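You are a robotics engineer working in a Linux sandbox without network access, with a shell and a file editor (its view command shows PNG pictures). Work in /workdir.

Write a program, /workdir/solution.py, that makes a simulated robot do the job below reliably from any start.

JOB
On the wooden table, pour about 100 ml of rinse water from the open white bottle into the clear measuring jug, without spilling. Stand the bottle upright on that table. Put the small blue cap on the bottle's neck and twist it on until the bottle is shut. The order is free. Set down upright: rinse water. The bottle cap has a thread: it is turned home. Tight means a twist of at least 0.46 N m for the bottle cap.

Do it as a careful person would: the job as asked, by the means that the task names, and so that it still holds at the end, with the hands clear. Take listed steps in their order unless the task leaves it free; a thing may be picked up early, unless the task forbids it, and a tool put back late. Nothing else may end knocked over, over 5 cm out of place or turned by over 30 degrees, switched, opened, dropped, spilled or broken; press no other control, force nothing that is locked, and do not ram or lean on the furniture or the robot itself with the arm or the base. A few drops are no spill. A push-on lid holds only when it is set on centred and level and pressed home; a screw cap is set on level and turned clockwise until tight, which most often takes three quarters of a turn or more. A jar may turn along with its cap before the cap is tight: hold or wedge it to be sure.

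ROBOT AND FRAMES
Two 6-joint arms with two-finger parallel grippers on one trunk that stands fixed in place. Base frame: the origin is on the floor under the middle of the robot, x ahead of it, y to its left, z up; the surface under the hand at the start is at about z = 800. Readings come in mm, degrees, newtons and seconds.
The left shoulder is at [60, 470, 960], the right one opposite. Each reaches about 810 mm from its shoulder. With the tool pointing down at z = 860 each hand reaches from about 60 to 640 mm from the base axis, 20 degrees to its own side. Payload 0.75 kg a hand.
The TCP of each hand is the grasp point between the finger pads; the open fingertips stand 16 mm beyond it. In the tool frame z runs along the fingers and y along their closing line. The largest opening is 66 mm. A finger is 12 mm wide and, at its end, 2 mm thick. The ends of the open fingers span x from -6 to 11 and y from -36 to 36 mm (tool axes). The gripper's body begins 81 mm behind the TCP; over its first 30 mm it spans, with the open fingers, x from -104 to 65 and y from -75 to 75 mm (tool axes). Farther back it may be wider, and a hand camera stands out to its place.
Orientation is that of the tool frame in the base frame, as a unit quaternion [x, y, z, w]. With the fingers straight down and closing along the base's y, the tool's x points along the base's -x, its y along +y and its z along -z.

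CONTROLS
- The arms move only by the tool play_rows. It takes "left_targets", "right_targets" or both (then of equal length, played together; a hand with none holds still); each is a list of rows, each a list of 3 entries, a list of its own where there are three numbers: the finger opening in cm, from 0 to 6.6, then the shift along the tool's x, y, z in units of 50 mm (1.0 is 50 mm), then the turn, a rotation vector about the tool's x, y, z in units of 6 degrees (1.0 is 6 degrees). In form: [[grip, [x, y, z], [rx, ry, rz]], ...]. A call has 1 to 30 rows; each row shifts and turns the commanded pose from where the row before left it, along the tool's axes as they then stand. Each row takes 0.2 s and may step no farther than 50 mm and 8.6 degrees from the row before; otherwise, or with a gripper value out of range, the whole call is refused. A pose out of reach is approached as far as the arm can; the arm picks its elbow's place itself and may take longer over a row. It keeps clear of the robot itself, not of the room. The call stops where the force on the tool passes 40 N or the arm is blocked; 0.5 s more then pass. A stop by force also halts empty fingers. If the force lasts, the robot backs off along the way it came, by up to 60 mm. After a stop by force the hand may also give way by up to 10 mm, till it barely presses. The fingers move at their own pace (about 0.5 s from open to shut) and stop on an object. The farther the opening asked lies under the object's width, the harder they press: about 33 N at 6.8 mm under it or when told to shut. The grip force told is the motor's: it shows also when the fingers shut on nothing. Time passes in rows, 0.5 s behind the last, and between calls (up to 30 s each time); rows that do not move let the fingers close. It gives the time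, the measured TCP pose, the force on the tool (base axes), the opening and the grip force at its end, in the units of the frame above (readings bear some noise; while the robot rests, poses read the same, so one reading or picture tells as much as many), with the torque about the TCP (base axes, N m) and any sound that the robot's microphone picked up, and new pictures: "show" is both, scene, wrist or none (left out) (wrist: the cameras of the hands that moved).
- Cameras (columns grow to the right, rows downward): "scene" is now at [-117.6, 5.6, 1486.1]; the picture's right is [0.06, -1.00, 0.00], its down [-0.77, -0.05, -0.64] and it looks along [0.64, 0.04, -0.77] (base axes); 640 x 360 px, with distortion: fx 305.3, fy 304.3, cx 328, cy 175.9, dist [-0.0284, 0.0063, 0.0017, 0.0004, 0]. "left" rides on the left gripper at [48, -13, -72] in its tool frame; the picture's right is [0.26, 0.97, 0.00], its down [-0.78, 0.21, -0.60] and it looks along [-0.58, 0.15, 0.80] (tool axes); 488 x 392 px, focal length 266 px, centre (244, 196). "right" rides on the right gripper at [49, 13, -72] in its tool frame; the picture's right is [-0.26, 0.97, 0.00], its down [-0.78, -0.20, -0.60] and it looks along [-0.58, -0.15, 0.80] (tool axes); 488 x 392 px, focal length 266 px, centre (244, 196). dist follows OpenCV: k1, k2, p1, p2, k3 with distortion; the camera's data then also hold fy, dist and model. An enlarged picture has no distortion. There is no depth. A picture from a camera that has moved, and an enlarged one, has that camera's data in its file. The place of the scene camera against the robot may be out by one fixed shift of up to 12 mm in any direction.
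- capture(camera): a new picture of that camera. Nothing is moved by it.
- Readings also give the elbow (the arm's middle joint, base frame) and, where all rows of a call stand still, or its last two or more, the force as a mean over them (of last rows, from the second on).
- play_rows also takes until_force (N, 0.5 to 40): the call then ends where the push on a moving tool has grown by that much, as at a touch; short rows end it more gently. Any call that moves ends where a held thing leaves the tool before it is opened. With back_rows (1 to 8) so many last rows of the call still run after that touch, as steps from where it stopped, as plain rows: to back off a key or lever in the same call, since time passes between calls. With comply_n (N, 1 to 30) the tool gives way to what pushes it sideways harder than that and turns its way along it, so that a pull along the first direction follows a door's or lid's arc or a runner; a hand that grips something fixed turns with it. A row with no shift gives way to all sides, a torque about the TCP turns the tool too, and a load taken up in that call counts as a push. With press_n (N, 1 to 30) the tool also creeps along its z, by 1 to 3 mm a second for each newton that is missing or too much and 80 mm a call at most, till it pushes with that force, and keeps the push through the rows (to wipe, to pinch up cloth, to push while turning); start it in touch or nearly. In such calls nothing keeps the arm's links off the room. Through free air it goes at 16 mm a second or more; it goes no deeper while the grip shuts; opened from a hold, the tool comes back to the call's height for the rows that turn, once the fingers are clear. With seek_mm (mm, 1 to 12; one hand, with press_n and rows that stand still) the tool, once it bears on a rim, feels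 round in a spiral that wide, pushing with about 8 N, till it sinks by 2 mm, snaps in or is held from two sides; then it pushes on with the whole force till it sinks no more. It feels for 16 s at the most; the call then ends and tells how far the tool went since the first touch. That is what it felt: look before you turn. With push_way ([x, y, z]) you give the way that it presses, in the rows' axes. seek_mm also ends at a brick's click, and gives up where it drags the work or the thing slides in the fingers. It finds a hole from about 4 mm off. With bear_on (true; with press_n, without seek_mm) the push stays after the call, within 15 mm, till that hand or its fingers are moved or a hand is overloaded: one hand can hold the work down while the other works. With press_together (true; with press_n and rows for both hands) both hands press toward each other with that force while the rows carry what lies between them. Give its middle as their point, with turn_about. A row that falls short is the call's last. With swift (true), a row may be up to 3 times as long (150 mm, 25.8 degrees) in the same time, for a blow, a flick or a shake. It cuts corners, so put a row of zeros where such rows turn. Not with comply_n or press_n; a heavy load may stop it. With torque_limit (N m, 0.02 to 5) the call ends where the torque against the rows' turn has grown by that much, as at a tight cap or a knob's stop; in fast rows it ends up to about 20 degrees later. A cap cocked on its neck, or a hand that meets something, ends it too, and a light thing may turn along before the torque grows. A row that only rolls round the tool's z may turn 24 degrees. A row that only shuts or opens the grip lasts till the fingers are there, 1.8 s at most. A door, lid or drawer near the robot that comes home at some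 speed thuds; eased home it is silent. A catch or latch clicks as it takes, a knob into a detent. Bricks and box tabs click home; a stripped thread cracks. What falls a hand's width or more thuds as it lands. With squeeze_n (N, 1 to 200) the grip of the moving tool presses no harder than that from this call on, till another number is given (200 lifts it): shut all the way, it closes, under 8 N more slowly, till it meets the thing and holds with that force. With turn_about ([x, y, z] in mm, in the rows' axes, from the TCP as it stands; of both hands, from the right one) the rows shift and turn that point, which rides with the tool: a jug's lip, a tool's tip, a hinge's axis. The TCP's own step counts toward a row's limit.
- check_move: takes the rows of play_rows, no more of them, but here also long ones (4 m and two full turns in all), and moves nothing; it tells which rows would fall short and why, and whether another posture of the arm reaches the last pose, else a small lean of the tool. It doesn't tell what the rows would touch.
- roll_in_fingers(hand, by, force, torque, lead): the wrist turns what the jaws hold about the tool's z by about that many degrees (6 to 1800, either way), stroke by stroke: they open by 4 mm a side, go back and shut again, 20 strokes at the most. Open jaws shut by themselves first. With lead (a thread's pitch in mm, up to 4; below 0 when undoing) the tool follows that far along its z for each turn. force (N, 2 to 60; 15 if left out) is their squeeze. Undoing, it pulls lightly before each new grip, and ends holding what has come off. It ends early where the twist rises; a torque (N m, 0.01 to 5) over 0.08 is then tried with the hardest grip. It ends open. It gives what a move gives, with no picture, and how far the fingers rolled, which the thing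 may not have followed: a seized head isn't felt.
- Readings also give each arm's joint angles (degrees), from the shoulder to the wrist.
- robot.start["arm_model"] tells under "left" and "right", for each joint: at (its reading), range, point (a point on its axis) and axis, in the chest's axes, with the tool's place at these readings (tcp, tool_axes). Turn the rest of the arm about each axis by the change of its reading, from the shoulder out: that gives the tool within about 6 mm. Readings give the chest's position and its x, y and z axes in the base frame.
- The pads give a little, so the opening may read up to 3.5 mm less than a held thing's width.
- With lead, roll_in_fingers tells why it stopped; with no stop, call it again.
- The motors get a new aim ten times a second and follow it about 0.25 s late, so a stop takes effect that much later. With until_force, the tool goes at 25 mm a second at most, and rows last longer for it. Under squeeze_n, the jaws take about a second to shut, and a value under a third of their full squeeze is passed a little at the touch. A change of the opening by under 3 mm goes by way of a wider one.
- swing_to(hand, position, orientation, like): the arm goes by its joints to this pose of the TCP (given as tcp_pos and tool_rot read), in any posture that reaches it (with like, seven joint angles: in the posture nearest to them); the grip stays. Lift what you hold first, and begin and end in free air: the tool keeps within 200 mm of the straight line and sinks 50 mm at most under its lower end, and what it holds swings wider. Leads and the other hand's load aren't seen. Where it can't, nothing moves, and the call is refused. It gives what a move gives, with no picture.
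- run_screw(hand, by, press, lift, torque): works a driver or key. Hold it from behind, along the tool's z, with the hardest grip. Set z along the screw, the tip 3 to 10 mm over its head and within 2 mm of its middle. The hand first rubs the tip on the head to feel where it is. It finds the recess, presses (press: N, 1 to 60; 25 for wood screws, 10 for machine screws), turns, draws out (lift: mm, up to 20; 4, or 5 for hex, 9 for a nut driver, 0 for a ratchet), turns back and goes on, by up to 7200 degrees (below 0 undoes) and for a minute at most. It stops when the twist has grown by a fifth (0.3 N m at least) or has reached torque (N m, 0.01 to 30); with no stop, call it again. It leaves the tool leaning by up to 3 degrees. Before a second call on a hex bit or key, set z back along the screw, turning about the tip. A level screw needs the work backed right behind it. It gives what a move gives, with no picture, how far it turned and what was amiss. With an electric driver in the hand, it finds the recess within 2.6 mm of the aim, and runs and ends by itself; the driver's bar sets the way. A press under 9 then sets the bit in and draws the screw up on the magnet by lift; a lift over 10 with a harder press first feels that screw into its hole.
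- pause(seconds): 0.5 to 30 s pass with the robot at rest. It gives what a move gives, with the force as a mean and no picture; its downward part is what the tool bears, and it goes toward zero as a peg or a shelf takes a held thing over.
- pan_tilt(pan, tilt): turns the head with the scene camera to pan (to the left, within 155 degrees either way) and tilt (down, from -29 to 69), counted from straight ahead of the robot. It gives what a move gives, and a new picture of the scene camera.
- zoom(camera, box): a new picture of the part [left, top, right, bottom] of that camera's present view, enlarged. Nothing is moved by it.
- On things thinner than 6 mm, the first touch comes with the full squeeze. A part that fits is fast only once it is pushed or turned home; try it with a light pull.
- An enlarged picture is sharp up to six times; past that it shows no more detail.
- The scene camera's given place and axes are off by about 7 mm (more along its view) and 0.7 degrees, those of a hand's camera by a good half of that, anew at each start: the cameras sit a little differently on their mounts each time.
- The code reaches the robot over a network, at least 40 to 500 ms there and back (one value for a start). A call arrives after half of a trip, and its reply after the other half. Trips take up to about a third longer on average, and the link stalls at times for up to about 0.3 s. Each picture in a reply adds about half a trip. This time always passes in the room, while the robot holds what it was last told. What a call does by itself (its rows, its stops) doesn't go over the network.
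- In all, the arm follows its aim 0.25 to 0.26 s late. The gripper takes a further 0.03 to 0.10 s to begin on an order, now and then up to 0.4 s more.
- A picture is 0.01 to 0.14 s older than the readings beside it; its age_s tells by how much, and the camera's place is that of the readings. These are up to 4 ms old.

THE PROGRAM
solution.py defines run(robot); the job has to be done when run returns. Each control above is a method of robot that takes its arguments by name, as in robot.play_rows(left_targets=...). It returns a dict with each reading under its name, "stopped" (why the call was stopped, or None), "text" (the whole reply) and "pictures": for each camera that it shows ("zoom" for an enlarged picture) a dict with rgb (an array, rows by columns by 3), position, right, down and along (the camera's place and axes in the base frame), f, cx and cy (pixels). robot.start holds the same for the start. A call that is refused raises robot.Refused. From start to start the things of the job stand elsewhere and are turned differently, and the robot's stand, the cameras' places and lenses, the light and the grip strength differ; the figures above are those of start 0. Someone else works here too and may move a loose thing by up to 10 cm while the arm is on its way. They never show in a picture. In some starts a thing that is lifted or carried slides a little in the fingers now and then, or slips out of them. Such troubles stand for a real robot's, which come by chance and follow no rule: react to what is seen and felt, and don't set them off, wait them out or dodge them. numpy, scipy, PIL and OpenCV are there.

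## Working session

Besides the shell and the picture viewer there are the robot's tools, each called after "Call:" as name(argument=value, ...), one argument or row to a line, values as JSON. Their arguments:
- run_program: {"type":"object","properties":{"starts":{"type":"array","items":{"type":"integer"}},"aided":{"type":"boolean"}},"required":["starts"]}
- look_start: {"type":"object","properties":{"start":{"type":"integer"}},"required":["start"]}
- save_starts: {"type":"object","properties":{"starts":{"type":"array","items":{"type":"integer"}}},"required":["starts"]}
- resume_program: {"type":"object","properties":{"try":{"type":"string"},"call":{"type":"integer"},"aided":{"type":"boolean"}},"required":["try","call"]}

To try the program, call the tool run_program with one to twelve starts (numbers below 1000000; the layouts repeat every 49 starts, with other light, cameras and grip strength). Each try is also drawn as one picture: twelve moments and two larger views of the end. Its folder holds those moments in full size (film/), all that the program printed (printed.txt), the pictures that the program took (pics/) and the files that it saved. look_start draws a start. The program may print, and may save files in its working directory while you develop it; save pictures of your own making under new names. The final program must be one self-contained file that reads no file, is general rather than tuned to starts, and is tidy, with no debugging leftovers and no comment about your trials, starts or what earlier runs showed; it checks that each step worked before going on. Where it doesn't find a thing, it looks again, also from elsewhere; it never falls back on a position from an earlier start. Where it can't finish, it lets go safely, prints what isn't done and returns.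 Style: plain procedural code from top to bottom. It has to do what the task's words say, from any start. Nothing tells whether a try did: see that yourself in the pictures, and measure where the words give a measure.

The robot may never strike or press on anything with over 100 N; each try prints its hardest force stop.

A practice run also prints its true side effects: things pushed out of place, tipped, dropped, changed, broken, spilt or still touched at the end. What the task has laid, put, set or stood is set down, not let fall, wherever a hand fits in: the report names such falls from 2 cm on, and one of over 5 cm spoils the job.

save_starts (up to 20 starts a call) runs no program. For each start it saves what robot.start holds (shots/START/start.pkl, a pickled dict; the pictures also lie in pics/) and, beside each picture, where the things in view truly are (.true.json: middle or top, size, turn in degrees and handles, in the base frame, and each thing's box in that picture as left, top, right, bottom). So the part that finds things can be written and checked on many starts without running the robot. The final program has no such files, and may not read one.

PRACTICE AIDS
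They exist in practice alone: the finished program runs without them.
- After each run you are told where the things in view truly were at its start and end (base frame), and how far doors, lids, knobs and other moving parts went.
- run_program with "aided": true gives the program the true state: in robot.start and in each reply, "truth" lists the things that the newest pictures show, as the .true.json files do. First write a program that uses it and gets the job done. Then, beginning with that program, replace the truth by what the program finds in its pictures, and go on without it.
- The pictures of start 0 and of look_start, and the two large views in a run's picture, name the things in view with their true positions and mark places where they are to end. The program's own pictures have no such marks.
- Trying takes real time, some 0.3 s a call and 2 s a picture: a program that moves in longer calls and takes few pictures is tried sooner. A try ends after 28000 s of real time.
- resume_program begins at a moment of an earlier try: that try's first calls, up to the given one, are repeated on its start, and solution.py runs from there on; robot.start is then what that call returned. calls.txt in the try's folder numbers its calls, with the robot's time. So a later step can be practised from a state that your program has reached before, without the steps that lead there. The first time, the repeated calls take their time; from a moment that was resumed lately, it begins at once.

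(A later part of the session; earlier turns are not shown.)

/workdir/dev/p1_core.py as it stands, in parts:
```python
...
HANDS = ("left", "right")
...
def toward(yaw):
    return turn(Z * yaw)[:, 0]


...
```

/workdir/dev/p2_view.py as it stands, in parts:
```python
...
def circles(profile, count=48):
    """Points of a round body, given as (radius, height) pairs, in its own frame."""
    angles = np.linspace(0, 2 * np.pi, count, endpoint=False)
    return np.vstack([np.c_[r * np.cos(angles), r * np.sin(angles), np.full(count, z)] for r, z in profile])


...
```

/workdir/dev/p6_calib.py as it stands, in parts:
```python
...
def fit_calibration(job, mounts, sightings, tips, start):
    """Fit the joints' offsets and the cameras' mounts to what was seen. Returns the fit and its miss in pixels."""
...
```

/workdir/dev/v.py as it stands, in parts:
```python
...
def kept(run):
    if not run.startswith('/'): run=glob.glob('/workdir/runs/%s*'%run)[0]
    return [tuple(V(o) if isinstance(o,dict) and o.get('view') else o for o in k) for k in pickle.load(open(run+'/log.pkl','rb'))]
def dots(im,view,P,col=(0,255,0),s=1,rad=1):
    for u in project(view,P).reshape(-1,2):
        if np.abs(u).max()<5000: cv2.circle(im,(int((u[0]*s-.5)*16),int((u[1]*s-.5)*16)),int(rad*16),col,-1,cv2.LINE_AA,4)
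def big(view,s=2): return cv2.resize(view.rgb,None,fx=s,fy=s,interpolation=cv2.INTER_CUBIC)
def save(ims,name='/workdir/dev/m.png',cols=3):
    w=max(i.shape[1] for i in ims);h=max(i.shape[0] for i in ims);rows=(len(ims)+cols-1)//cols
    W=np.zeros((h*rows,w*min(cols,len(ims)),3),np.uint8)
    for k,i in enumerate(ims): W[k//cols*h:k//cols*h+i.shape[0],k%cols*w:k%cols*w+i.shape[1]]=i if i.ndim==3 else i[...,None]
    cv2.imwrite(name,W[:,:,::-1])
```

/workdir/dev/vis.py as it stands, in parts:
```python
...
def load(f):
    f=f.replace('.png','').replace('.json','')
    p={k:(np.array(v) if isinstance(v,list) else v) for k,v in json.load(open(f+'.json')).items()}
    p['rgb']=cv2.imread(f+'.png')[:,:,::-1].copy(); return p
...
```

```bash
cd /workdir/dev && cat p6_calib.py e17.py x_log.py v.py x_common.py
```

```text
# ---------------------------------------------------------------- mapping the table and calibrating on its grain

MAP_CELL = 2.0
MAP = np.stack(np.meshgrid(np.arange(150, 1270, MAP_CELL), np.arange(-480, 740, MAP_CELL), [TABLE],
                           indexing="ij"), -1)[:, :, 0]
# All joints but the last, which is turned so that the camera faces the table.
SURVEY_POSTURES = [[17, 18, 45, 0, 100], [16, 28, 42, 65, 78], [15, -19, 116, 89, 42], [40, -22, 100, 0, 70],
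                   [65, -28, 118, -85, 36], [66, 28, 38, -76, 84], [62, 16, 46, 4, 96]]
FINGER_CORNER = np.array([8.2, 2.0, 16.0])
SCENE_SPREAD = [0.5, 0.5, 0.5, 7, 7, 7]
ARM_SPREAD = [3.0] * 6 + [0.3] * 3 + [4.0] * 3


def overhead(view, image, points=MAP):
    """An image of a view laid out on the table, and where it has that in sight."""
    pixels = project(view, points)
    return sample(image, pixels), in_picture(view, pixels, 2)


def wood_in(image, likely):
    """Where an overhead image has the colour that most of its `likely` part has."""
    green = image[..., 1]
    hue = np.diff(np.log(image + 3), axis=2)
    likely = likely & (green > 0.6 * np.percentile(green[likely], 90))
    return np.all(np.abs(hue - np.median(hue[likely], 0)) < [0.12, 0.2], 2) & (green > 0.45 * np.median(green[likely]))


def grain_of(image, wood):
    shade, weight = np.log(image[..., 1] + 5), wood.astype(np.float32)
    fine, broad = (cv2.GaussianBlur(shade * weight, (0, 0), size) / (cv2.GaussianBlur(weight, (0, 0), size) + 1e-4)
                   for size in (1, 7))
    return np.clip((fine - broad) * weight, -0.12, 0.12)


def table_tiles(job):
    """Enlarged pictures of the scene camera that cover the table."""
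    lens = placed(job.lenses["scene"], *camera_pose(job, "scene"))
    pixels = np.clip(project(lens, job.table), 0, lens.size)
    low, extent = pixels.min(0), np.ptp(pixels, axis=0)
    size = lens.size / 3
    counts = np.ceil(extent / size / 0.94).astype(int)
    for step in np.ndindex(*counts):
        corner = np.clip(low + (extent - size) * step / np.maximum(counts - 1, 1), 0, lens.size - size)
        yield look_box(job, "scene", np.r_[corner, corner + size])


def map_table(job):
    """Find the table's outline with the scene camera. Returns the grain of its wood, and where that is seen."""
    job.now = job.robot.pan_tilt(pan=3, tilt=47)
    picture = job.now["pictures"]["scene"]
    job.scene_pose = np.array(picture["position"], float), picture_axes(picture)
    view = make_view(picture, *job.scene_pose)
    image, seen = overhead(view, view.soft)
    ahead = np.all(np.abs(MAP[..., :2] - [650, 100]) < 250, 2)
    wood = cv2.morphologyEx((wood_in(image, ahead) & seen).astype(np.uint8), cv2.MORPH_OPEN, np.ones((11, 11)))
    contours = cv2.findContours(wood, cv2.RETR_EXTERNAL, cv2.CHAIN_APPROX_SIMPLE)[0]
    if not contours:
        raise GiveUp("the table was not found")
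    hull = cv2.convexHull(max(contours, key=cv2.contourArea))
    job.table = MAP[hull[:, 0, 1], hull[:, 0, 0]]
    for view in table_tiles(job):
        tile, seen = overhead(view, view.soft)
        image[seen] = tile[seen]
    wood = wood_in(image, ahead) & (cv2.fillConvexPoly(np.zeros_like(wood), hull, 1) > 0)
    return grain_of(image, wood), wood


def peak_shift(before, peak, after):
    return (before - after) / (2 * min(before + after - 2 * peak, -1e-9))


def match_grain(table_grain, grain, wood, search):
    """Pairs of map points at which patches of a view's grain appear and at which they belong."""
    half, pairs = 22, []
    for i in range(half, wood.shape[0] - half, 18):
        for j in range(half, wood.shape[1] - half, 18):
            if wood[i - half:i + half, j - half:j + half].mean() > 0.93:
                top, left = max(0, i - half - search), max(0, j - half - search)
                fit = cv2.matchTemplate(table_grain[top:i + half + search, left:j + half + search],
                                        grain[i - half:i + half, j - half:j + half], cv2.TM_CCOEFF_NORMED)
                a, b = np.unravel_index(fit.argmax(), fit.shape)
                if fit[a, b] > 0.45 and 0 < a < fit.shape[0] - 1 and 0 < b < fit.shape[1] - 1:
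                    shift = [peak_shift(*fit[a - 1:a + 2, b]), peak_shift(*fit[a, b - 1:b + 2]), 0]
                    pairs.append((MAP[i, j], MAP[top + a + half, left + b + half] + MAP_CELL * np.array(shift)))
    return np.array(pairs).reshape(-1, 2, 3)


def register(view, table_grain, table_wood):
    """Points of the table's map and the pixels at which a hand camera's view shows them, or None."""
    def moved(x):
        return placed(view, view.position + x[3:], view.axes @ turn(x[:3]))

    for search, tolerance in ((60, 6), (20, 3), (6, 1.5), (4, 1)):
        image, seen = overhead(view, view.soft)
        seen &= np.sum((MAP - view.position) ** 2, 2) < 9 * view.focal[0] * (view.position[2] - TABLE)
        if np.sum(seen & table_wood) < 5000:
            return None
        wood = seen & wood_in(image, seen & table_wood)
        pairs = match_grain(table_grain, grain_of(image, wood), wood, search)
        if len(pairs) < 8:
            return None
        pixels, points = project(view, pairs[:, 0]), pairs[:, 1]
        agree = cv2.findHomography(points[:, :2], pixels, cv2.RANSAC, tolerance)[1][:, 0] > 0
        pixels, points = pixels[agree], points[agree]
        view = moved(least_squares(lambda x: np.r_[(project(moved(x), points) - pixels).ravel(), x[:3] / 20, x[3:] / 100],
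                                   np.zeros(6), x_scale=[1, 1, 1, 8, 8, 8]).x)
    if len(points) < 25:
        return None
    some = np.linspace(0, len(points) - 1, 25).astype(int)
    return points[some], pixels[some]


def finger_corners(job, hand, views):
    """The outer corners of the open fingertips, in the tool frame and in the hand camera's picture."""
    arm = job.arms[hand]
    lens = placed(views[0], arm.eye, arm.eye_axes)
    brightest = np.max([view.soft[..., 1] for view in views], 0)
    corners = (FINGER_CORNER + Y * opening(job, hand) / 2) * [[1, -1, 1], [1, 1, 1]]
    pixels = []
    for corner in corners:
        pixel, ahead, up = project(lens, corner + [0 * Z, Z, X])
        left, top = np.round(pixel - 45).astype(int)
        patch = cv2.resize(brightest[top:top + 90, left:left + 90], None, fx=4, fy=4, interpolation=cv2.INTER_CUBIC)
        dark = np.argwhere(patch < np.percentile(patch, [3, 60]).mean())[:, ::-1]
        farthest = dark[np.argsort(dark @ (unit(ahead - pixel) + unit(up - pixel)))[-6:]]
        pixels.append((farthest.mean(0) + 0.5) / 4 + [left, top])
    return corners, np.array(pixels)


def on_true_table(job, points):
    """Where points of the map, which was drawn before the scene camera was calibrated, truly are."""
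    position, axes = camera_pose(job, "scene")
    return along_rays(position, (points - job.scene_pose[0]) @ job.scene_pose[1] @ axes.T, TABLE)


def fit_calibration(job, mounts, sightings, tips, start):
    """Fit the joints' offsets and the cameras' mounts to what was seen. Returns the fit and its miss in pixels."""
    spread = np.r_[SCENE_SPREAD, ARM_SPREAD, ARM_SPREAD]

    def misses(x):
        values = x * spread
        job.scene_error = values[:6]
        for hand, part in zip(HANDS, values[6:].reshape(2, 12)):
            arm = job.arms[hand]
            arm.offsets, arm.eye_axes, arm.eye = part[:6], turn(part[6:9]) @ mounts[hand][1], mounts[hand][0] + part[9:]
        found = [x]
        for hand, q, tcp, points, pixels in sightings:
            arm = job.arms[hand]
            tcp, axes = true_pose(hand, q, tcp, arm.offsets)
            lens = placed(job.lenses[hand], tcp + axes @ arm.eye, axes @ arm.eye_axes)
            found.append((project(lens, on_true_table(job, points)) - pixels).ravel())
        for hand, (points, pixels) in tips.items():
            lens = placed(job.lenses[hand], job.arms[hand].eye, job.arms[hand].eye_axes)
            found.append(2 * (project(lens, points) - pixels).ravel())
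        return np.concatenate(found)

    x = least_squares(misses, start, loss="soft_l1", f_scale=2, max_nfev=20).x
    return x, np.median(np.abs(misses(x)[len(x):]))


def survey_posture(job, hand, first_joints):
    """The given joint angles, with the hand turned so that it stays high and its camera faces the table."""
    target = np.r_[job.table[:, 0].min() + 380, (job.table[:, 1].min() + job.table[:, 1].max()) / 2, TABLE]

    def merit(q):
        tcp, axes = forward(hand, q)
        facing = unit(target - tcp - axes @ job.arms[hand].eye) @ axes @ job.arms[hand].eye_axes[:, 2]
        return facing + min(gap_to_posts(arm_balls(hand, q), ROOF) - 65, 0) / 50

    return max((np.r_[first_joints, roll] for roll in np.arange(-155.0, 156, 10)), key=merit)


def calibrate(job):
    """Find the errors of the joints' readings and of the cameras' places from views of the table's grain."""
    table_grain, table_wood = map_table(job)
    mounts = {hand: (job.arms[hand].eye, job.arms[hand].eye_axes) for hand in HANDS}
    sightings, tips, fit, miss = [], {}, np.zeros(30), np.inf
    for hand in HANDS:
        views = []
        for first_joints in SURVEY_POSTURES:
            travel(job, hand, survey_posture(job, hand, first_joints))
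            play(job, hand, [], rest=2)
            views.append(look(job, hand))
            match = register(views[-1], table_grain, table_wood)
            log('  view', hand, joints(job, hand).round(), match is not None)
            keep('view', hand, views[-1], read_joints(job.now, hand), read_pose(job.now, hand)[0], match)
            if match is not None:
                sightings.append((hand, read_joints(job.now, hand), read_pose(job.now, hand)[0], *match))
                fit, miss = fit_calibration(job, mounts, sightings, tips, fit)
        tips[hand] = finger_corners(job, hand, views)
        travel(job, hand, PARKED)
        if sum(sighting[0] == hand for sighting in sightings) < 3:
            raise GiveUp(f"the {hand} arm could not be calibrated")
    fit, miss = fit_calibration(job, mounts, sightings, tips, fit)
    keep('calibration', mounts, sightings, tips, fit, job.scene_pose, job.table)
    log('calibrated', round(miss, 2), job.scene_error.round(2), *[job.arms[hand].offsets.round(2) for hand in HANDS])
    if miss > 1.5:
        raise GiveUp("the arms could not be calibrated")
    job.table = on_true_table(job, job.table)


def new_job(robot):
    start = robot.start
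    return SimpleNamespace(robot=robot, now=start, scene_error=np.zeros(6),
                           arms={hand: new_arm(start, hand) for hand in HANDS},
                           lenses={name: make_view(picture, None, None) for name, picture in start["pictures"].items()})
def run(robot):
    job=new_job(robot); t0=time.time()
    try:
        for hand in HANDS: travel(job,hand,PARKED)
        calibrate(job); print('clock',job.now['clock'],'wall',time.time()-t0,'cpu',time.process_time())
        r=robot.capture(camera='scene'); T={t['name']:t for t in r['truth']}; keep('truth',T,job.table,job.scene_error)
        for v in table_tiles(job): keep('tile',v)
        for n in ('rinse water bottle','measuring jug','bottle cap'):
            if n in T:
                c=np.array(T[n]['centre'])
                keep('near',n,look_at(job,'scene',c,190)); keep('close',n,look_at(job,'scene',c,100))
    finally: dump()

import pickle, time
np.set_printoptions(suppress=True, linewidth=220)
KEPT=[]
def log(*a): print(*a)
def slim(o):
    if isinstance(o,SimpleNamespace) and hasattr(o,'rgb'): return dict(view=1,rgb=o.rgb,position=o.position,axes=o.axes,f=o.focal[0],fy=o.focal[1],cx=o.centre[0],cy=o.centre[1],dist=o.dist)
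    return o
def keep(*a): KEPT.append(tuple(slim(o) for o in a))
def dump(): pickle.dump(KEPT,open('log.pkl','wb'))
import pickle,json,sys,time,glob,os
import numpy as np
for _f in sorted(glob.glob('/workdir/dev/p[0-9]_*.py'))+['/workdir/dev/x_log.py']: exec(compile(open(_f).read(),_f,'exec'))
def V(p): return make_view(p,np.array(p['position']),p['axes'] if 'axes' in p else picture_axes(p))
def kept(run):
    if not run.startswith('/'): run=glob.glob('/workdir/runs/%s*'%run)[0]
    return [tuple(V(o) if isinstance(o,dict) and o.get('view') else o for o in k) for k in pickle.load(open(run+'/log.pkl','rb'))]
def dots(im,view,P,col=(0,255,0),s=1,rad=1):
    for u in project(view,P).reshape(-1,2):
        if np.abs(u).max()<5000: cv2.circle(im,(int((u[0]*s-.5)*16),int((u[1]*s-.5)*16)),int(rad*16),col,-1,cv2.LINE_AA,4)
def big(view,s=2): return cv2.resize(view.rgb,None,fx=s,fy=s,interpolation=cv2.INTER_CUBIC)
def save(ims,name='/workdir/dev/m.png',cols=3):
    w=max(i.shape[1] for i in ims);h=max(i.shape[0] for i in ims);rows=(len(ims)+cols-1)//cols
    W=np.zeros((h*rows,w*min(cols,len(ims)),3),np.uint8)
    for k,i in enumerate(ims): W[k//cols*h:k//cols*h+i.shape[0],k%cols*w:k%cols*w+i.shape[1]]=i if i.ndim==3 else i[...,None]
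    cv2.imwrite(name,W[:,:,::-1])

import pickle, time
np.set_printoptions(suppress=True, linewidth=200)
def log(*a): print(*a)
def start0_job(robot, grips):
    r=robot.start
    DQ={'left':np.array([-0.44,0.36,-0.67,0.24,1.35,-1.22+.2]),'right':np.array([2.74,0.53,-0.43,-7.09,-1.82,1.45+2.72])}
    MT={'left':[0.29,-0.06,0.01,-8.67,1.82,2.75],'right':[0.25,0.02,0,-5.99,0.05,-0.92]}
    CT={'left':(np.array([49.209,-13.362,-72.587]),np.array([[0.25706771,-0.77602632,-0.57591037],[0.96642222,0.20522438,0.15482362],[-0.00206353,-0.59645211,0.80269804]])),
        'right':(np.array([48.657,13.711,-73.025]),np.array([[-.255267,-.777055,-.575336],[.966824,-.205599,-.1513],[-.00077,-.594817,.803853]]))}
    arms={}
    for h,z in (('left',.2),('right',2.72)):
        m=np.array(MT[h])
        arms[h]=SimpleNamespace(offsets=DQ[h],eye=turn(-Z*z*SIDE[h])@(CT[h][0]+m[3:]),eye_axes=turn(m[:3])@CT[h][1],aim=read_pose(r,h),sag=np.zeros(6),slack=np.zeros(6),grip=grips[h],load=None)
    return SimpleNamespace(robot=robot,now=r,arms=arms)
def xproj(p,P):
    d=np.array(P,float)-p['position']; return np.array([p['f']*(d@p['right'])/(d@p['along'])+p['cx'],p['f']*(d@p['down'])/(d@p['along'])+p['cy']])
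def xcam(job,h):
    if h=='scene': return job.scene
    p,R=tool_pose(job,h); a=job.arms[h]; M=R@a.eye_axes
    return dict(position=p+R@a.eye,right=M[:,0],down=M[:,1],along=M[:,2],f=265.8,cx=244.,cy=196.)
XLOG=[]
def xzoom(job,h,P,half,tag=''):
    c=xcam(job,h); u=xproj(c,P); w=c['f']*half/np.linalg.norm(np.array(P)-c['position']); W,H=(640,360) if h=='scene' else (488,392)
    r=job.robot.zoom(camera=h,box=[int(x) for x in (max(0,u[0]-w*W/H),max(0,u[1]-w),min(W,u[0]+w*W/H),min(H,u[1]+w))])
    p=dict(r['pictures']['zoom']); p.update({k:c[k] for k in ('position','right','down','along')})
    XLOG.append((tag,h,p,{g:tool_pose(job,g) for g in HANDS},r.get('truth'))); return r
def xdump(): pickle.dump(XLOG,open('log.pkl','wb'))
def xshow(job,tag=''):
    r=job.now
    for h in HANDS:
        p,R=tool_pose(job,h); print(tag,h,'t',r['clock'],'p',p.round(1),'z',R[:,2].round(3),'q',joints(job,h).round(1),'F',r[h+'_contact_force'],'T',r[h+'_ft_torque'],'op',r[h+'_opening'],r[h+'_grasp_force'],r['stopped'],r.get('sound',''))
    print('    ',[(t['name'][-6:],t['centre'],t['yaw'],t['tilt']) for t in r.get('truth',[]) if 'bottle' in t['name']])
def xline(job,h,p,R=None,**k):
    path=line_path(h,joints(job,h),[(np.array(p,float),tool_pose(job,h)[1] if R is None else R)],k.pop('mm',25),k.pop('degrees',6)); assert path
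    return follow(job,h,path,**k)
```

```bash
cd /workdir/dev && cat e14.py e16.py x_cap.py t10.py t9.py lay.py; cat e13.py
```

```text
def run(robot):
    job=start0_job(robot,{'left':0,'right':0}); h='left'
    job.lenses={g:SimpleNamespace(focal=np.array([265.8,265.8]),centre=np.array([244.,196]),size=np.array([488,392]),dist=None) for g in HANDS}
    neck=np.array([368.,90,988]); inh=np.array([-1.5,-1,20.6]); R0=from_above(heading(-tool_pose(job,h)[1][:,0]))
    globals()['log']=lambda *a:None
    def go(goal,R,free=True,fine=False): nudge(job,h,pose_error(job,h,goal,R,inh),inh,free=free,fine=fine)
    cp,neck,inh=measure(job,neck,inh,'start')
    Rt=R0@turn(Y*-8)
    if (Rt@X)[2]>0: Rt=R0@turn(Y*8)
    b=R0@[1.5,0,0]
    print(settle(job,h,neck+b+[0,0,5],Rt,1.0,inh)); cp,neck,inh=measure(job,neck,inh,'hover')
    go(neck+b+[0,0,-4],Rt,free=False,fine=True)
    go(neck-b+[0,0,-5],Rt,free=False,fine=True)
    go(neck-b*.5+[0,0,-8],R0,free=False); cp,_,inh=measure(job,neck,inh,'level')
    go(neck+[0,0,-13],R0,free=False); cp,_,inh=measure(job,neck,inh,'home')
    xshow(job,'home')
    tot=0
    for k in range(15):
        r=job.now=robot.play_rows(left_targets=[[0,[0,0,0.1/50],[0,0,10/6]]]*2+[[0,[0,0,0],[0,0,0]]]*2,show='wrist' if k%3==0 else 'none')
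        tot+=20
        p,R=tool_pose(job,h)
        print(tot,'q7',joints(job,h)[5].round(1),'cap',(p+R@inh).round(1),'Tz',(R.T@r['left_ft_torque']).round(2),'F',r['left_contact_force'],'op',r['left_opening'],r['right_opening'],'RT',r['right_ft_torque'],r['stopped'],r.get('sound',''),[(t['name'][-6:],t['centre'],t['yaw'],t['tilt']) for t in r.get('truth',[]) if 'bottle' in t['name']] if k%3==0 else '')
        if abs((R.T@r['left_ft_torque'])[2])>.6: break
    print(r['text'])
def run(robot):
    job=start0_job(robot,{'left':6.6,'right':0}); h='right'
    globals()['log']=lambda *a:None
    job.lenses={g:SimpleNamespace(focal=np.array([265.8,265.8]),centre=np.array([244.,196]),size=np.array([488,392]),dist=None) for g in HANDS}
    r=robot.capture(camera='scene'); s=r['pictures']['scene']
    job.scene_pose=(np.array(s['position']),picture_axes(s)); job.scene_error=np.zeros(6)
    job.lenses['scene']=SimpleNamespace(focal=np.array([s['f'],s['fy']]),centre=np.array([s['cx'],s['cy']]),size=np.array([640,360]),dist=s['dist'])
    L=[]
    def snap(tag,cam,P,rad):
        v=look_at(job,cam,P,rad); L.append((tag,cam,v.rgb,v.position,v.axes,v.focal,v.centre,tool_pose(job,h),job.now['clock']))
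    J=np.array([717.,-157,800]); B=np.array([463.,37,800]); pitch=0
    q=joints(job,'left'); print(q); q1=q-[20,20,0,0,0,0]
    P=np.array([450.,230,1110]); q2=posture('left',P,turn(Z*heading(J-P))@turn(Y*165)); print(q2)
    follow(job,'left',joint_path('left',q,q1)+joint_path('left',q1,q2)[1:]); print(joints(job,'left'))
    set_grip(job,h,60)
    R=from_side(66,pitch); p=B+[0,0,171]
    settle(job,h,p,R,1.0); snap('open',h,B+[0,0,175],40)
    set_grip(job,h,0); xshow(job,'grip'); snap('grip',h,B+[0,0,175],40)
    def go(poses,mm,deg):
        q=joints(job,h); flip=lambda q:q+[0,0,0,180,-2*q[4],180]
        q0=posture(h,*tool_pose(job,h)); path=line_path(h,q0,poses,mm,deg)
        path=[q+(flip(a)-q+180)%360-180 for a in path] if q[4]<0 else path
        print(path[-1].round()); return follow(job,h,path)
    go([(p+Z*40,R)],10,5); settle(job,h,p+Z*30,R,4); xshow(job,'lift'); snap('lift',h,tool_pose(job,h)[0],40)
    yaw=52; load=upright_load(0); PP=lambda *s:pour_pose(J,yaw,-1,load,*s)
    go([PP(*POUR_WAY[0])],20,5); xshow(job,'ready'); snap('ready',h,tool_pose(job,h)[0],40)
    snap('empty','scene',J+Z*20,60); snap('empty','left',J+Z*20,60)
    go([PP(*s) for s in POUR_WAY[1:3]],15,4); settle(job,h,*PP(*POUR_WAY[2]),2.5); xshow(job,'68'); snap('68',h,tool_pose(job,h)[0],40)
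    for a in (76,79,81):
        go([PP(24,232,a)],5,1); xshow(job,str(a))
        print(pose_error(job,h,*PP(24,232,a),np.zeros(3)))
        for k in range(3):
            snap('%d'%a,'left',J+Z*120,140); snap('%d'%a,'left',J+Z*20,60)
            if k==0: snap('%d'%a,h,tool_pose(job,h)[0],60)
            if k==2: snap('%d'%a,'scene',J+Z*20,60)
            else: job.now=robot.pause(seconds=1.5)
    go([PP(*POUR_WAY[2])],8,3); job.now=robot.pause(seconds=2)
    snap('end','scene',J+Z*20,60);snap('end','left',J+Z*20,60);snap('end','left',J+Z*120,140)
    pickle.dump(L,open('log.pkl','wb'))
def lean_of(axis): return np.degrees([-axis[1],axis[0]])
def measure(job,neck,inhand,tag=''):
    h='left'; p,R=tool_pose(job,h); c=p+R@inhand
    v=look_at(job,h,(c+neck)/2+[0,0,0],36)
    best=max((fit_outline([v],held_cap_edges,np.r_[c,lean_of(-R[:,2])+(R@[0,a,0])[:2]],[5,5,5,8,8],[3,1.5,.7,.5]) for a in (0,-7,7)),key=lambda t:t[1])
    cp,s1=best
    rp,s2=fit_outline([v],ring_edges(cp[:3]+CAP@leaning(cp[3:]).T),np.r_[neck,0,0],[5,5,2,.3,.3],[3,1.5,.7,.5])
    print(tag,'t',job.now['clock'],'off(tool xy, z)',np.r_[(R.T@(cp[:3]-rp[:3]))[:2],cp[2]-rp[2]].round(1),'lean',cp[3:].round(1),'inhand',(R.T@(cp[:3]-p)).round(1),'piv',(R.T@np.r_[cp[3:]-lean_of(-R[:,2]),0])[1].round(1),'neck',rp[:3].round(1),round(s1,2),round(s2,2),'F',job.now['left_contact_force'])
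    return cp,rp[:3],R.T@(cp[:3]-p)
from v import *
L=pickle.load(open('../runs/027_start0/log.pkl','rb'))
def VV(l): return make_view(dict(rgb=l[2],f=l[5][0],fy=l[5][1],cx=l[6][0],cy=l[6][1]),l[3],l[4])
def ridge(v,c,r,z,reach=5):
    a=np.linspace(0,2*np.pi,120,endpoint=False); P=lambda rr:np.c_[c[0]+rr*np.cos(a),c[1]+rr*np.sin(a),0*a+z]
    rs=np.arange(-reach,reach+.01,.1); g=np.log(v.soft[...,1]+5)
    vals=np.stack([sample(g,project(v,P(r+d))[None])[0] for d in rs],1)
    d=vals[:,12:-12]-(vals[:,:-24]+vals[:,24:])/2; k=d.argmin(1); return P(r+rs[12:-12][k]),d.min(1)
for i in (13,14):
    v=VV(L[i]); c=np.array([717.,-157]); r=40
    if i==14: c=on_plane(v,[200+345/3.25,80+(1055-650)/3.25],801)[:2]
    else: c=on_plane(v,[120+380/2.5,40+275/2.5],801)[:2]
    for it in range(3):
        P,d=ridge(v,c,r,801); s=least_squares(lambda x:np.hypot(*(P[:,:2]-x[:2]).T)-x[2],[*c,r],loss='cauchy',f_scale=.3); c,r=s.x[:2],s.x[2]
    print(L[i][1],c,r,np.median(abs(s.fun)),np.median(d),'elev',np.degrees(np.arcsin(unit(v.position-np.r_[c,800])[2])))
    if i==14:
        for k,(u,w) in enumerate([(338,1152),(372,1086),(367,1018),(400,954),(393,887),(428,825),(419,761),(455,699)]):
            px=[200+u/3.25,80+(w-650)/3.25]; zs=np.arange(800,950,.05); Q=np.array([on_plane(v,px,z) for z in zs[::10]]); rr=np.hypot(*(Q[:,:2]-c).T)
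            f=rr-(49+(Q[:,2]-800)*11/145); j=np.where((f[:-1]<0)&(f[1:]>0))[0]; print(125*(k+1),(Q[j,2]-800).round(1))
    # radial profile of blueness for the outer silhouette sides
    w=VV(L[32 if i==13 else 31]); im=np.clip((w.blue+.45)*500,0,255).astype(np.uint8)
    for zf in (2,3,4):
        def shape(x): return circles([(x[2]-2,zf),(x[2],zf+2),(x[2]+(x[3]-zf-2)*.075,x[3])],120)
        x=np.array([*c,46,15.])
        for reach in (8,4,3):
            o=np.r_[x[:2],800]; pts,nr=outline(w,shape(x),o,np.eye(3),120); px=project(w,o+pts); off,cl=find_edges(w,w.blue,px,nr,reach,.02); fo=px+nr*off[:,None]
            top=(pts[:,2]-zf-2)/(x[3]-zf-2); rad=np.hypot(*pts[:,:2].T)
            def res(y):
                Q=np.c_[y[:2]+pts[:,:2]/rad[:,None]*(rad+y[2]-x[2])[:,None],800+pts[:,2]+np.clip(top,0,1)*(y[3]-x[3])]
                return np.sum((project(w,Q)-fo)*nr,1)[cl]
            s=least_squares(res,x,loss='cauchy',f_scale=.5); x=s.x
        print('  zf',zf,x.round(2),np.median(abs(s.fun)).round(2),cl.mean())
    save([im],'m%d.png'%(i-13))
from v import *
from lay import truth
import pickle
def mkjob(s):
    T=truth(s); d=pickle.load(open(f'/workdir/shots/{s}/start.pkl','rb')); p=d['pictures']['scene']
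    t=np.array(T['ring stand']['top'][:2])
    job=SimpleNamespace(arms={h:SimpleNamespace(offsets=np.zeros(6)) for h in HANDS},scene_pose=(np.array(p['position']),np.eye(3)),scene_error=np.zeros(6),table=(t-[650,440],t+[650,440]))
    job.jug=np.r_[T['measuring jug']['centre'][:2],800.]-12.5*toward(T['measuring jug']['yaw']); job.bottle=np.r_[T['rinse water bottle']['centre'][:2],800.]; job.cap=np.r_[t+[-430,130],800.]
    return job
if __name__=='__main__':
  print(forward('left',PARKED))
  for s in range(49):
    try: job=mkjob(s)
    except KeyError as e: print(s,'missing',e); continue
    t0=time.time(); out=[]
    for h in HANDS:
        G=neck_grips(job,h,job.bottle); P=pours(job,h)
        E=[(sc,yaw,pitch,job.jug-toward(yaw+90*sense)*160-toward(yaw)*10,sense) for sc,yaw,pitch,sense in P]
        b=best_carry(job,h,G,job.bottle,E)
        out.append('%s G%2d %.2f P%2d %.2f best %.2f %s'%(h[0],len(G),G[0][0] if G else 0,len(P),P[0][0] if P else 0,b[0],(int(b[1][1]),int(b[2][1]),int(b[1][2]),b[2][4]) if b[1] else ''))
    print(s,job.bottle[:2],job.jug[:2].round(),'%-50s'%out[0],out[1],round(time.time()-t0,1),flush=True)
import json,glob,pickle
import numpy as np
def truth(s):
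    T={}
    for c in ['scene','left','right']:
        d=json.load(open(f'/workdir/shots/{s}/pics/000_{c}.true.json'))
        for t in d['things']:
            T[t['name']]=t
    return T
if __name__=='__main__':
  for s in range(60):
    T=truth(s); d=pickle.load(open(f'/workdir/shots/{s}/start.pkl','rb'))
    b=T.get('rinse water bottle',{}); j=T.get('measuring jug',{}); c=T.get('bottle cap',{}); t=T.get('ring stand',{})
    print(s,'B',b.get('centre'),b.get('size'),'J',j.get('centre'),j.get('yaw'),j.get('size'),'C',c.get('centre'),'T',t.get('top'),d['head pan, tilt'],[k for k in T if k not in('rinse water bottle','measuring jug','bottle cap','ring stand')])
def lean_of(axis): return np.degrees([-axis[1],axis[0]])
def measure(job,neck,inhand,tag=''):
    h='left'; p,R=tool_pose(job,h); c=p+R@inhand
    v=look_at(job,h,(c+neck)/2+[0,0,0],36)
    best=max((fit_outline([v],held_cap_edges,np.r_[c,lean_of(-R[:,2])+(R@[0,a,0])[:2]],[5,5,5,8,8],[3,1.5,.7,.5]) for a in (0,-7,7)),key=lambda t:t[1])
    cp,s1=best
    rp,s2=fit_outline([v],ring_edges(cp[:3]+CAP@leaning(cp[3:]).T),np.r_[neck,0,0],[5,5,2,.3,.3],[3,1.5,.7,.5])
    print(tag,'t',job.now['clock'],'off(tool xy, z)',np.r_[(R.T@(cp[:3]-rp[:3]))[:2],cp[2]-rp[2]].round(1),'lean',cp[3:].round(1),'inhand',(R.T@(cp[:3]-p)).round(1),'piv',(R.T@np.r_[cp[3:]-lean_of(-R[:,2]),0])[1].round(1),'neck',rp[:3].round(1),round(s1,2),round(s2,2),'F',job.now['left_contact_force'])
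    return cp,rp[:3],R.T@(cp[:3]-p)
def run(robot):
    job=start0_job(robot,{'left':0,'right':0}); h='left'
    job.lenses={g:SimpleNamespace(focal=np.array([265.8,265.8]),centre=np.array([244.,196]),size=np.array([488,392]),dist=None) for g in HANDS}
    neck=np.array([368.,90,988]); inh=np.array([-1.5,-1,20.6]); R0=from_above(heading(-tool_pose(job,h)[1][:,0]))
    globals()['log']=lambda *a:None
    def go(goal,R,free=True,fine=False): nudge(job,h,pose_error(job,h,goal,R,inh),inh,free=free,fine=fine)
    for mode,ex,ey in [('s',0,0),('t',0,0),('s',1,0),('t',1,1),('s',0,1.5),('t',-1,-1.5),('t',0,2)]:
        print('----',mode,ex,ey)
        cp,neck,inh=measure(job,neck,inh,'start'); e=R0@[ex,ey,0]
        if mode=='s':
            print(settle(job,h,neck+e+[0,0,2.5],R0,.7,inh)); cp,neck,inh=measure(job,neck,inh,'hover')
            for d in (-3,-6,-11):
                go(neck+e+[0,0,d],R0,free=False,fine=True); cp,_,inh=measure(job,neck,inh,'down%d'%d)
                if cp[2]-neck[2]>-1.5 and d<-5: break
        else:
            Rt=R0@turn(Y*-8)
            if (Rt@X)[2]>0: Rt=R0@turn(Y*8)
            b=R0@[1.5,0,0]
            print(settle(job,h,neck+e+b+[0,0,5],Rt,1.0,inh)); cp,neck,inh=measure(job,neck,inh,'hover')
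            go(neck+e+b+[0,0,-4],Rt,free=False,fine=True); cp,_,inh=measure(job,neck,inh,'hook')
            go(neck+e-b+[0,0,-5],Rt,free=False,fine=True); cp,_,inh=measure(job,neck,inh,'pull')
            go(neck+e-b*.5+[0,0,-8],R0,free=False); cp,_,inh=measure(job,neck,inh,'level')
            if cp[2]-neck[2]<-2: go(neck+[0,0,-12],R0,free=False); cp,_,inh=measure(job,neck,inh,'home')
        p,R=tool_pose(job,h); xline(job,h,p+[0,0,neck[2]-cp[2]+10],mm=4,free=False)
        settle(job,h,neck+[0,0,8],R0,2,inh)
        print([(t['name'][-6:],t['centre'],t['yaw'],t['tilt']) for t in robot.capture(camera='left')['truth'] if 'bottle' in t['name']],opening(job,'right'))
```

View /workdir/start0/pics/000_scene.png

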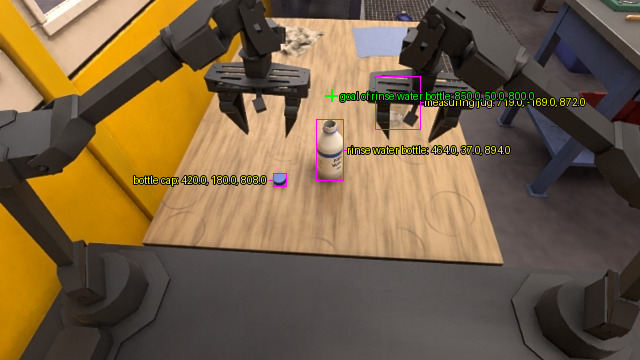

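```bash
cd /workdir && sed -i 's/\[40, -22, 100, 0, 70\]/[40, -15, 105, 0, 85]/' dev/p6_calib.py && cat dev/p1_core.py dev/p2_view.py dev/p3_shapes.py dev/p5_room.py dev/p6_calib.py dev/x_log.py dev/e17.py > solution.py && python -c "import ast;ast.parse(open('solution.py').read())"
```

```text
(no output)
```

Call:
run_program(
  starts=[0,2],
  aided=true,
)

```text
start 0: the program ran to its end; ended at 214 s after 65 calls; force stops 0; side effects: none; picture: runs/028_start0/film.png
truly, at the start (base frame, mm): rinse water bottle middle [464.0, 37.0, 894.0], turned -25.0 degrees; measuring jug middle [719.0, -169.0, 872.0], turned -81.0 degrees; ring stand top [850.0, 50.0, 800.0], turned -90.0 degrees; bottle cap middle [420.0, 180.0, 808.0], turned -90.0 degrees
truly, at the end (base frame, mm): rinse water bottle middle [464.0, 37.0, 894.0], turned -25.0 degrees; measuring jug middle [719.0, -169.0, 872.0], turned -81.0 degrees; ring stand top [850.0, 50.0, 800.0], turned -90.0 degrees
  view left [ 18.  18.  46.  -0.  99. -94.] True
  view left [16. 28. 42. 65. 78. 94.] True
  view left [ 15. -19. 116.  89.  43.  65.] True
  view left [ 41. -15. 105.  -0.  84.  -4.] True
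  view left [  65.  -28.  118.  -85.   36. -105.] True
  view left [  66.   29.   37.  -76.   84. -125.] True
  view left [62. 16. 45.  4. 97. 75.] True
  view right [ 17.  18.  45.  -0. 100. -94.] True
  view right [16. 28. 42. 65. 78. 95.] True
  view right [ 14. -20. 117.  89.  42.  75.] True
  view right [ 40. -15. 105.   0.  84. -16.] True
  view right [  66.  -29.  119.  -86.   36. -103.] True
  view right [  66.   29.   38.  -75.   84. -116.] True
  view right [62. 16. 46.  4. 96. 65.] True
calibrated 0.26 [-0.54 -0.53 -0.39 -8.75 -8.43 20.73] [-0.43  0.05 -0.35  0.22  1.28 -1.57] [ 2.81  0.33 -0.26 -7.16 -1.83  4.18]
clock 207.3 wall 268.0126144886017 cpu 96.107597113

start 2: the program ran to its end; ended at 213 s after 64 calls; force stops 0; side effects: none; picture: runs/028_start2/film.png
truly, at the start (base frame, mm): rinse water bottle middle [347.0, 49.0, 894.0], turned 135.0 degrees; measuring jug middle [423.0, -134.0, 872.0], turned 52.0 degrees; ring stand top [950.0, 150.0, 800.0], turned -90.0 degrees
truly, at the end (base frame, mm): rinse water bottle middle [347.0, 49.0, 894.0], turned 135.0 degrees; measuring jug middle [423.0, -134.0, 872.0], turned 52.0 degrees; ring stand top [950.0, 150.0, 800.0], turned -90.0 degrees
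  view left [ 17.  18.  45.  -1. 100. -74.] True
  view left [16. 28. 42. 65. 78. 85.] True
  view left [ 14. -20. 116.  89.  43.  45.] True
  view left [ 40. -14. 105.   0.  84.   5.] True
  view left [  66.  -29.  118.  -86.   36. -124.] True
  view left [  66.   29.   38.  -75.   84. -136.] True
  view left [62. 16. 46.  4. 96. 85.] True
  view right [ 17.  18.  46.  -1. 100. -84.] True
  view right [16. 29. 41. 65. 79. 85.] True
  view right [ 15. -20. 116.  89.  42.  74.] True
  view right [ 41. -15. 105.  -1.  84. -15.] True
  view right [ 66. -29. 118. -86.  36. -94.] True
  view right [ 66.  29.  38. -75.  84. -96.] True
  view right [62. 15. 47.  4. 96. 45.] True
calibrated 0.21 [ 0.66 -0.01 -0.62  6.9  -1.27  3.97] [-0.12  0.04 -0.13 -0.09 -2.4   0.06] [ 1.2   0.46 -0.51 -2.7  -3.04  6.33]
clock 207.3 wall 286.2740216255188 cpu 98.478794871
```

```bash
cd /workdir/dev && cat > t13.py <<'E'
from v import *
for run in sys.argv[1:]:
    K=kept(run)
    cal=[k for k in K if k[0]=='calibration'][0]; _,mounts,sightings,tips,fit,sp,table=cal
    spread=np.r_[SCENE_SPREAD,ARM_SPREAD,ARM_SPREAD]; val=fit*spread
    print(run); print(val[:6].round(2)); print(val[6:].reshape(2,12).round(2))
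    T=[k for k in K if k[0]=='truth'][0][1]
    ims=[]
    for k in K:
        if k[0]=='close':
            v=k[2]; t=T[k[1]]; c=np.array(t['centre'],float); im=big(v,1)
            if 'jug' in k[1]:
                c=c-12.5*toward(t['yaw']); dots(im,v,np.r_[c[:2],801]+circles([(40,0),(60,144)],30))
            elif 'cap' in k[1]: dots(im,v,np.r_[c[:2],800]+circles([(19,0),(19,16)],20))
            else: dots(im,v,np.r_[c[:2],800]+circles([(36,0),(36,97),(36,112),(16,188)],20))
            ims.append(im)
    save(ims,cols=2)
E
python t13.py 028_start0
```

```text
028_start0
[-0.54 -0.53 -0.39 -8.75 -8.43 20.73]
[[-0.43  0.05 -0.35  0.22  1.28 -1.57  0.63  0.01 -0.24 -7.84  2.95 -0.39]
 [ 2.81  0.33 -0.26 -7.16 -1.83  4.18  0.45  0.16  0.03 -4.98  0.08 -4.01]]
```

View /workdir/dev/m.png

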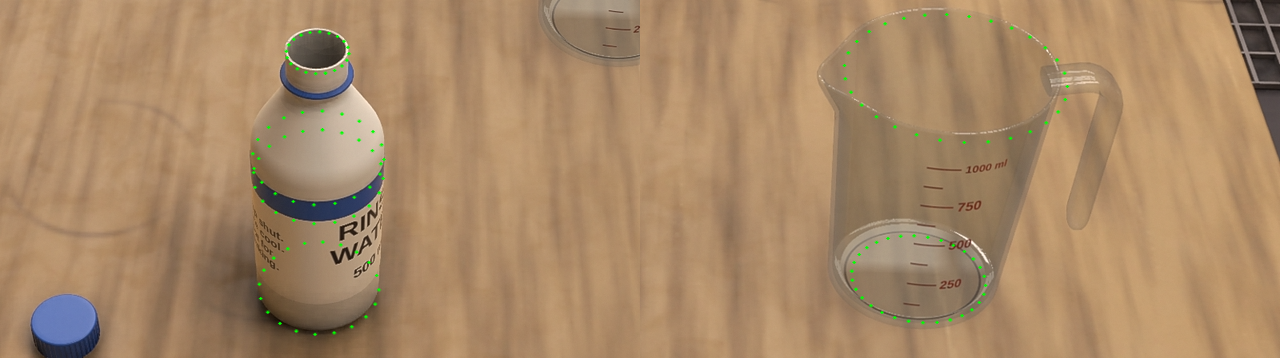

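```bash
cd /workdir/dev && cat > t14.py <<'E'
from v import *
import cProfile,pstats
def rebuild(run):
    K=kept(run)
    cal=[k for k in K if k[0]=='calibration'][0]; _,mounts,sightings,tips,fit,sp,table=cal
    views=[k for k in K if k[0]=='view']
    job=SimpleNamespace(arms={h:SimpleNamespace(offsets=np.zeros(6),eye=mounts[h][0],eye_axes=mounts[h][1]) for h in HANDS},scene_pose=sp,scene_error=np.zeros(6),lenses={k[1]:k[2] for k in views},table=table)
    return K,job,mounts,sightings,tips,fit,views
if __name__=='__main__':
  spread=np.r_[SCENE_SPREAD,ARM_SPREAD,ARM_SPREAD]
  for run in sys.argv[1:]:
    K,job,mounts,sightings,tips,fit,views=rebuild(run)
    for tp in (tips,{}):
        t0=time.time(); x,miss=fit_calibration(job,mounts,sightings,tp,np.zeros(30)); val=x*spread
        print(run,round(time.time()-t0,1),round(miss,2),val[:6].round(2)); print(val[6:].reshape(2,12).round(2))
E
python t14.py 028_start0 028_start2; cat ../runs/028_start0/calls.txt | head -70
```

```text
028_start0 8.9 0.26 [-0.54 -0.53 -0.39 -8.75 -8.43 20.73]
[[-0.43  0.05 -0.35  0.22  1.28 -1.57  0.63  0.01 -0.24 -7.84  2.95 -0.39]
 [ 2.81  0.33 -0.26 -7.16 -1.83  4.18  0.45  0.16  0.03 -4.98  0.08 -4.01]]
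028_start0 6.9 0.21 [-0.54 -0.66 -0.46 -2.9  -8.3  15.94]
[[-0.59  0.28 -0.49  0.21  1.31 -1.33  0.51 -0.19  0.01 -7.77  2.7   2.59]
 [ 2.9   0.45 -0.46 -7.12 -1.85  4.17  0.49  0.01  0.03 -7.49 -0.69  1.64]]
028_start2 7.6 0.21 [ 0.66 -0.01 -0.62  6.9  -1.27  3.97]
[[-0.12  0.04 -0.13 -0.09 -2.4   0.06 -0.   -0.06 -0.19  4.82  2.02 -9.7 ]
 [ 1.2   0.46 -0.51 -2.7  -3.04  6.33 -0.33  0.23 -0.02  2.98  4.8  -6.72]]
028_start2 5.1 0.2 [ 0.66 -0.05 -0.66 13.39 -1.22 -1.38]
[[-0.14  0.26 -0.31 -0.13 -2.4   0.3  -0.06 -0.14 -0.01  2.61  1.78 -6.23]
 [ 1.17  0.59 -0.67 -2.65 -3.02  6.22 -0.26  0.17  0.03  0.11  4.16 -2.53]]
1 3.7 s play_rows
2 7.6 s play_rows
3 8.8 s pan_tilt
4 9.6 s zoom
5 10.1 s zoom
6 10.5 s zoom
7 10.8 s zoom
8 15.8 s play_rows
9 16.8 s play_rows
10 17.0 s capture
11 28.3 s play_rows
12 30.0 s play_rows
13 31.0 s play_rows
14 31.2 s capture
15 38.1 s play_rows
16 39.1 s play_rows
17 39.3 s capture
18 49.7 s play_rows
19 50.8 s play_rows
20 51.0 s capture
21 61.5 s play_rows
22 62.4 s play_rows
23 63.4 s play_rows
24 63.5 s capture
25 72.4 s play_rows
26 73.5 s play_rows
27 73.6 s capture
28 87.0 s play_rows
29 88.9 s play_rows
30 89.9 s play_rows
31 90.1 s capture
32 101.7 s play_rows
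33 106.3 s play_rows
34 107.3 s play_rows
35 107.5 s capture
36 124.1 s play_rows
37 125.7 s play_rows
38 126.8 s play_rows
39 127.0 s capture
40 136.7 s play_rows
41 137.7 s play_rows
42 137.9 s capture
43 151.7 s play_rows
44 152.7 s play_rows
45 152.8 s capture
46 165.5 s play_rows
47 166.6 s play_rows
48 166.7 s capture
49 177.6 s play_rows
50 178.6 s play_rows
51 178.8 s capture
52 192.3 s play_rows
53 193.5 s play_rows
54 194.6 s play_rows
55 194.8 s capture
56 207.3 s play_rows
57 212.1 s capture
58 212.3 s zoom
59 212.6 s zoom
60 212.8 s zoom
61 213.0 s zoom
62 213.2 s zoom
63 213.4 s zoom
64 213.7 s zoom
65 213.9 s zoom
```

```bash
cd /workdir/dev && cat > t15.py <<'E'
from v import *
ims=[]
for s in range(60):
    d=pickle.load(open(f'/workdir/shots/{s}/start.pkl','rb')); im=cv2.resize(d['pictures']['scene']['rgb'][:,:,:3],(256,144),interpolation=cv2.INTER_AREA)
    cv2.putText(im,str(s),(4,138),0,.7,(255,255,255),2); ims.append(im)
save(ims,cols=7)
E
python t15.py
```

```text
(no output)
```

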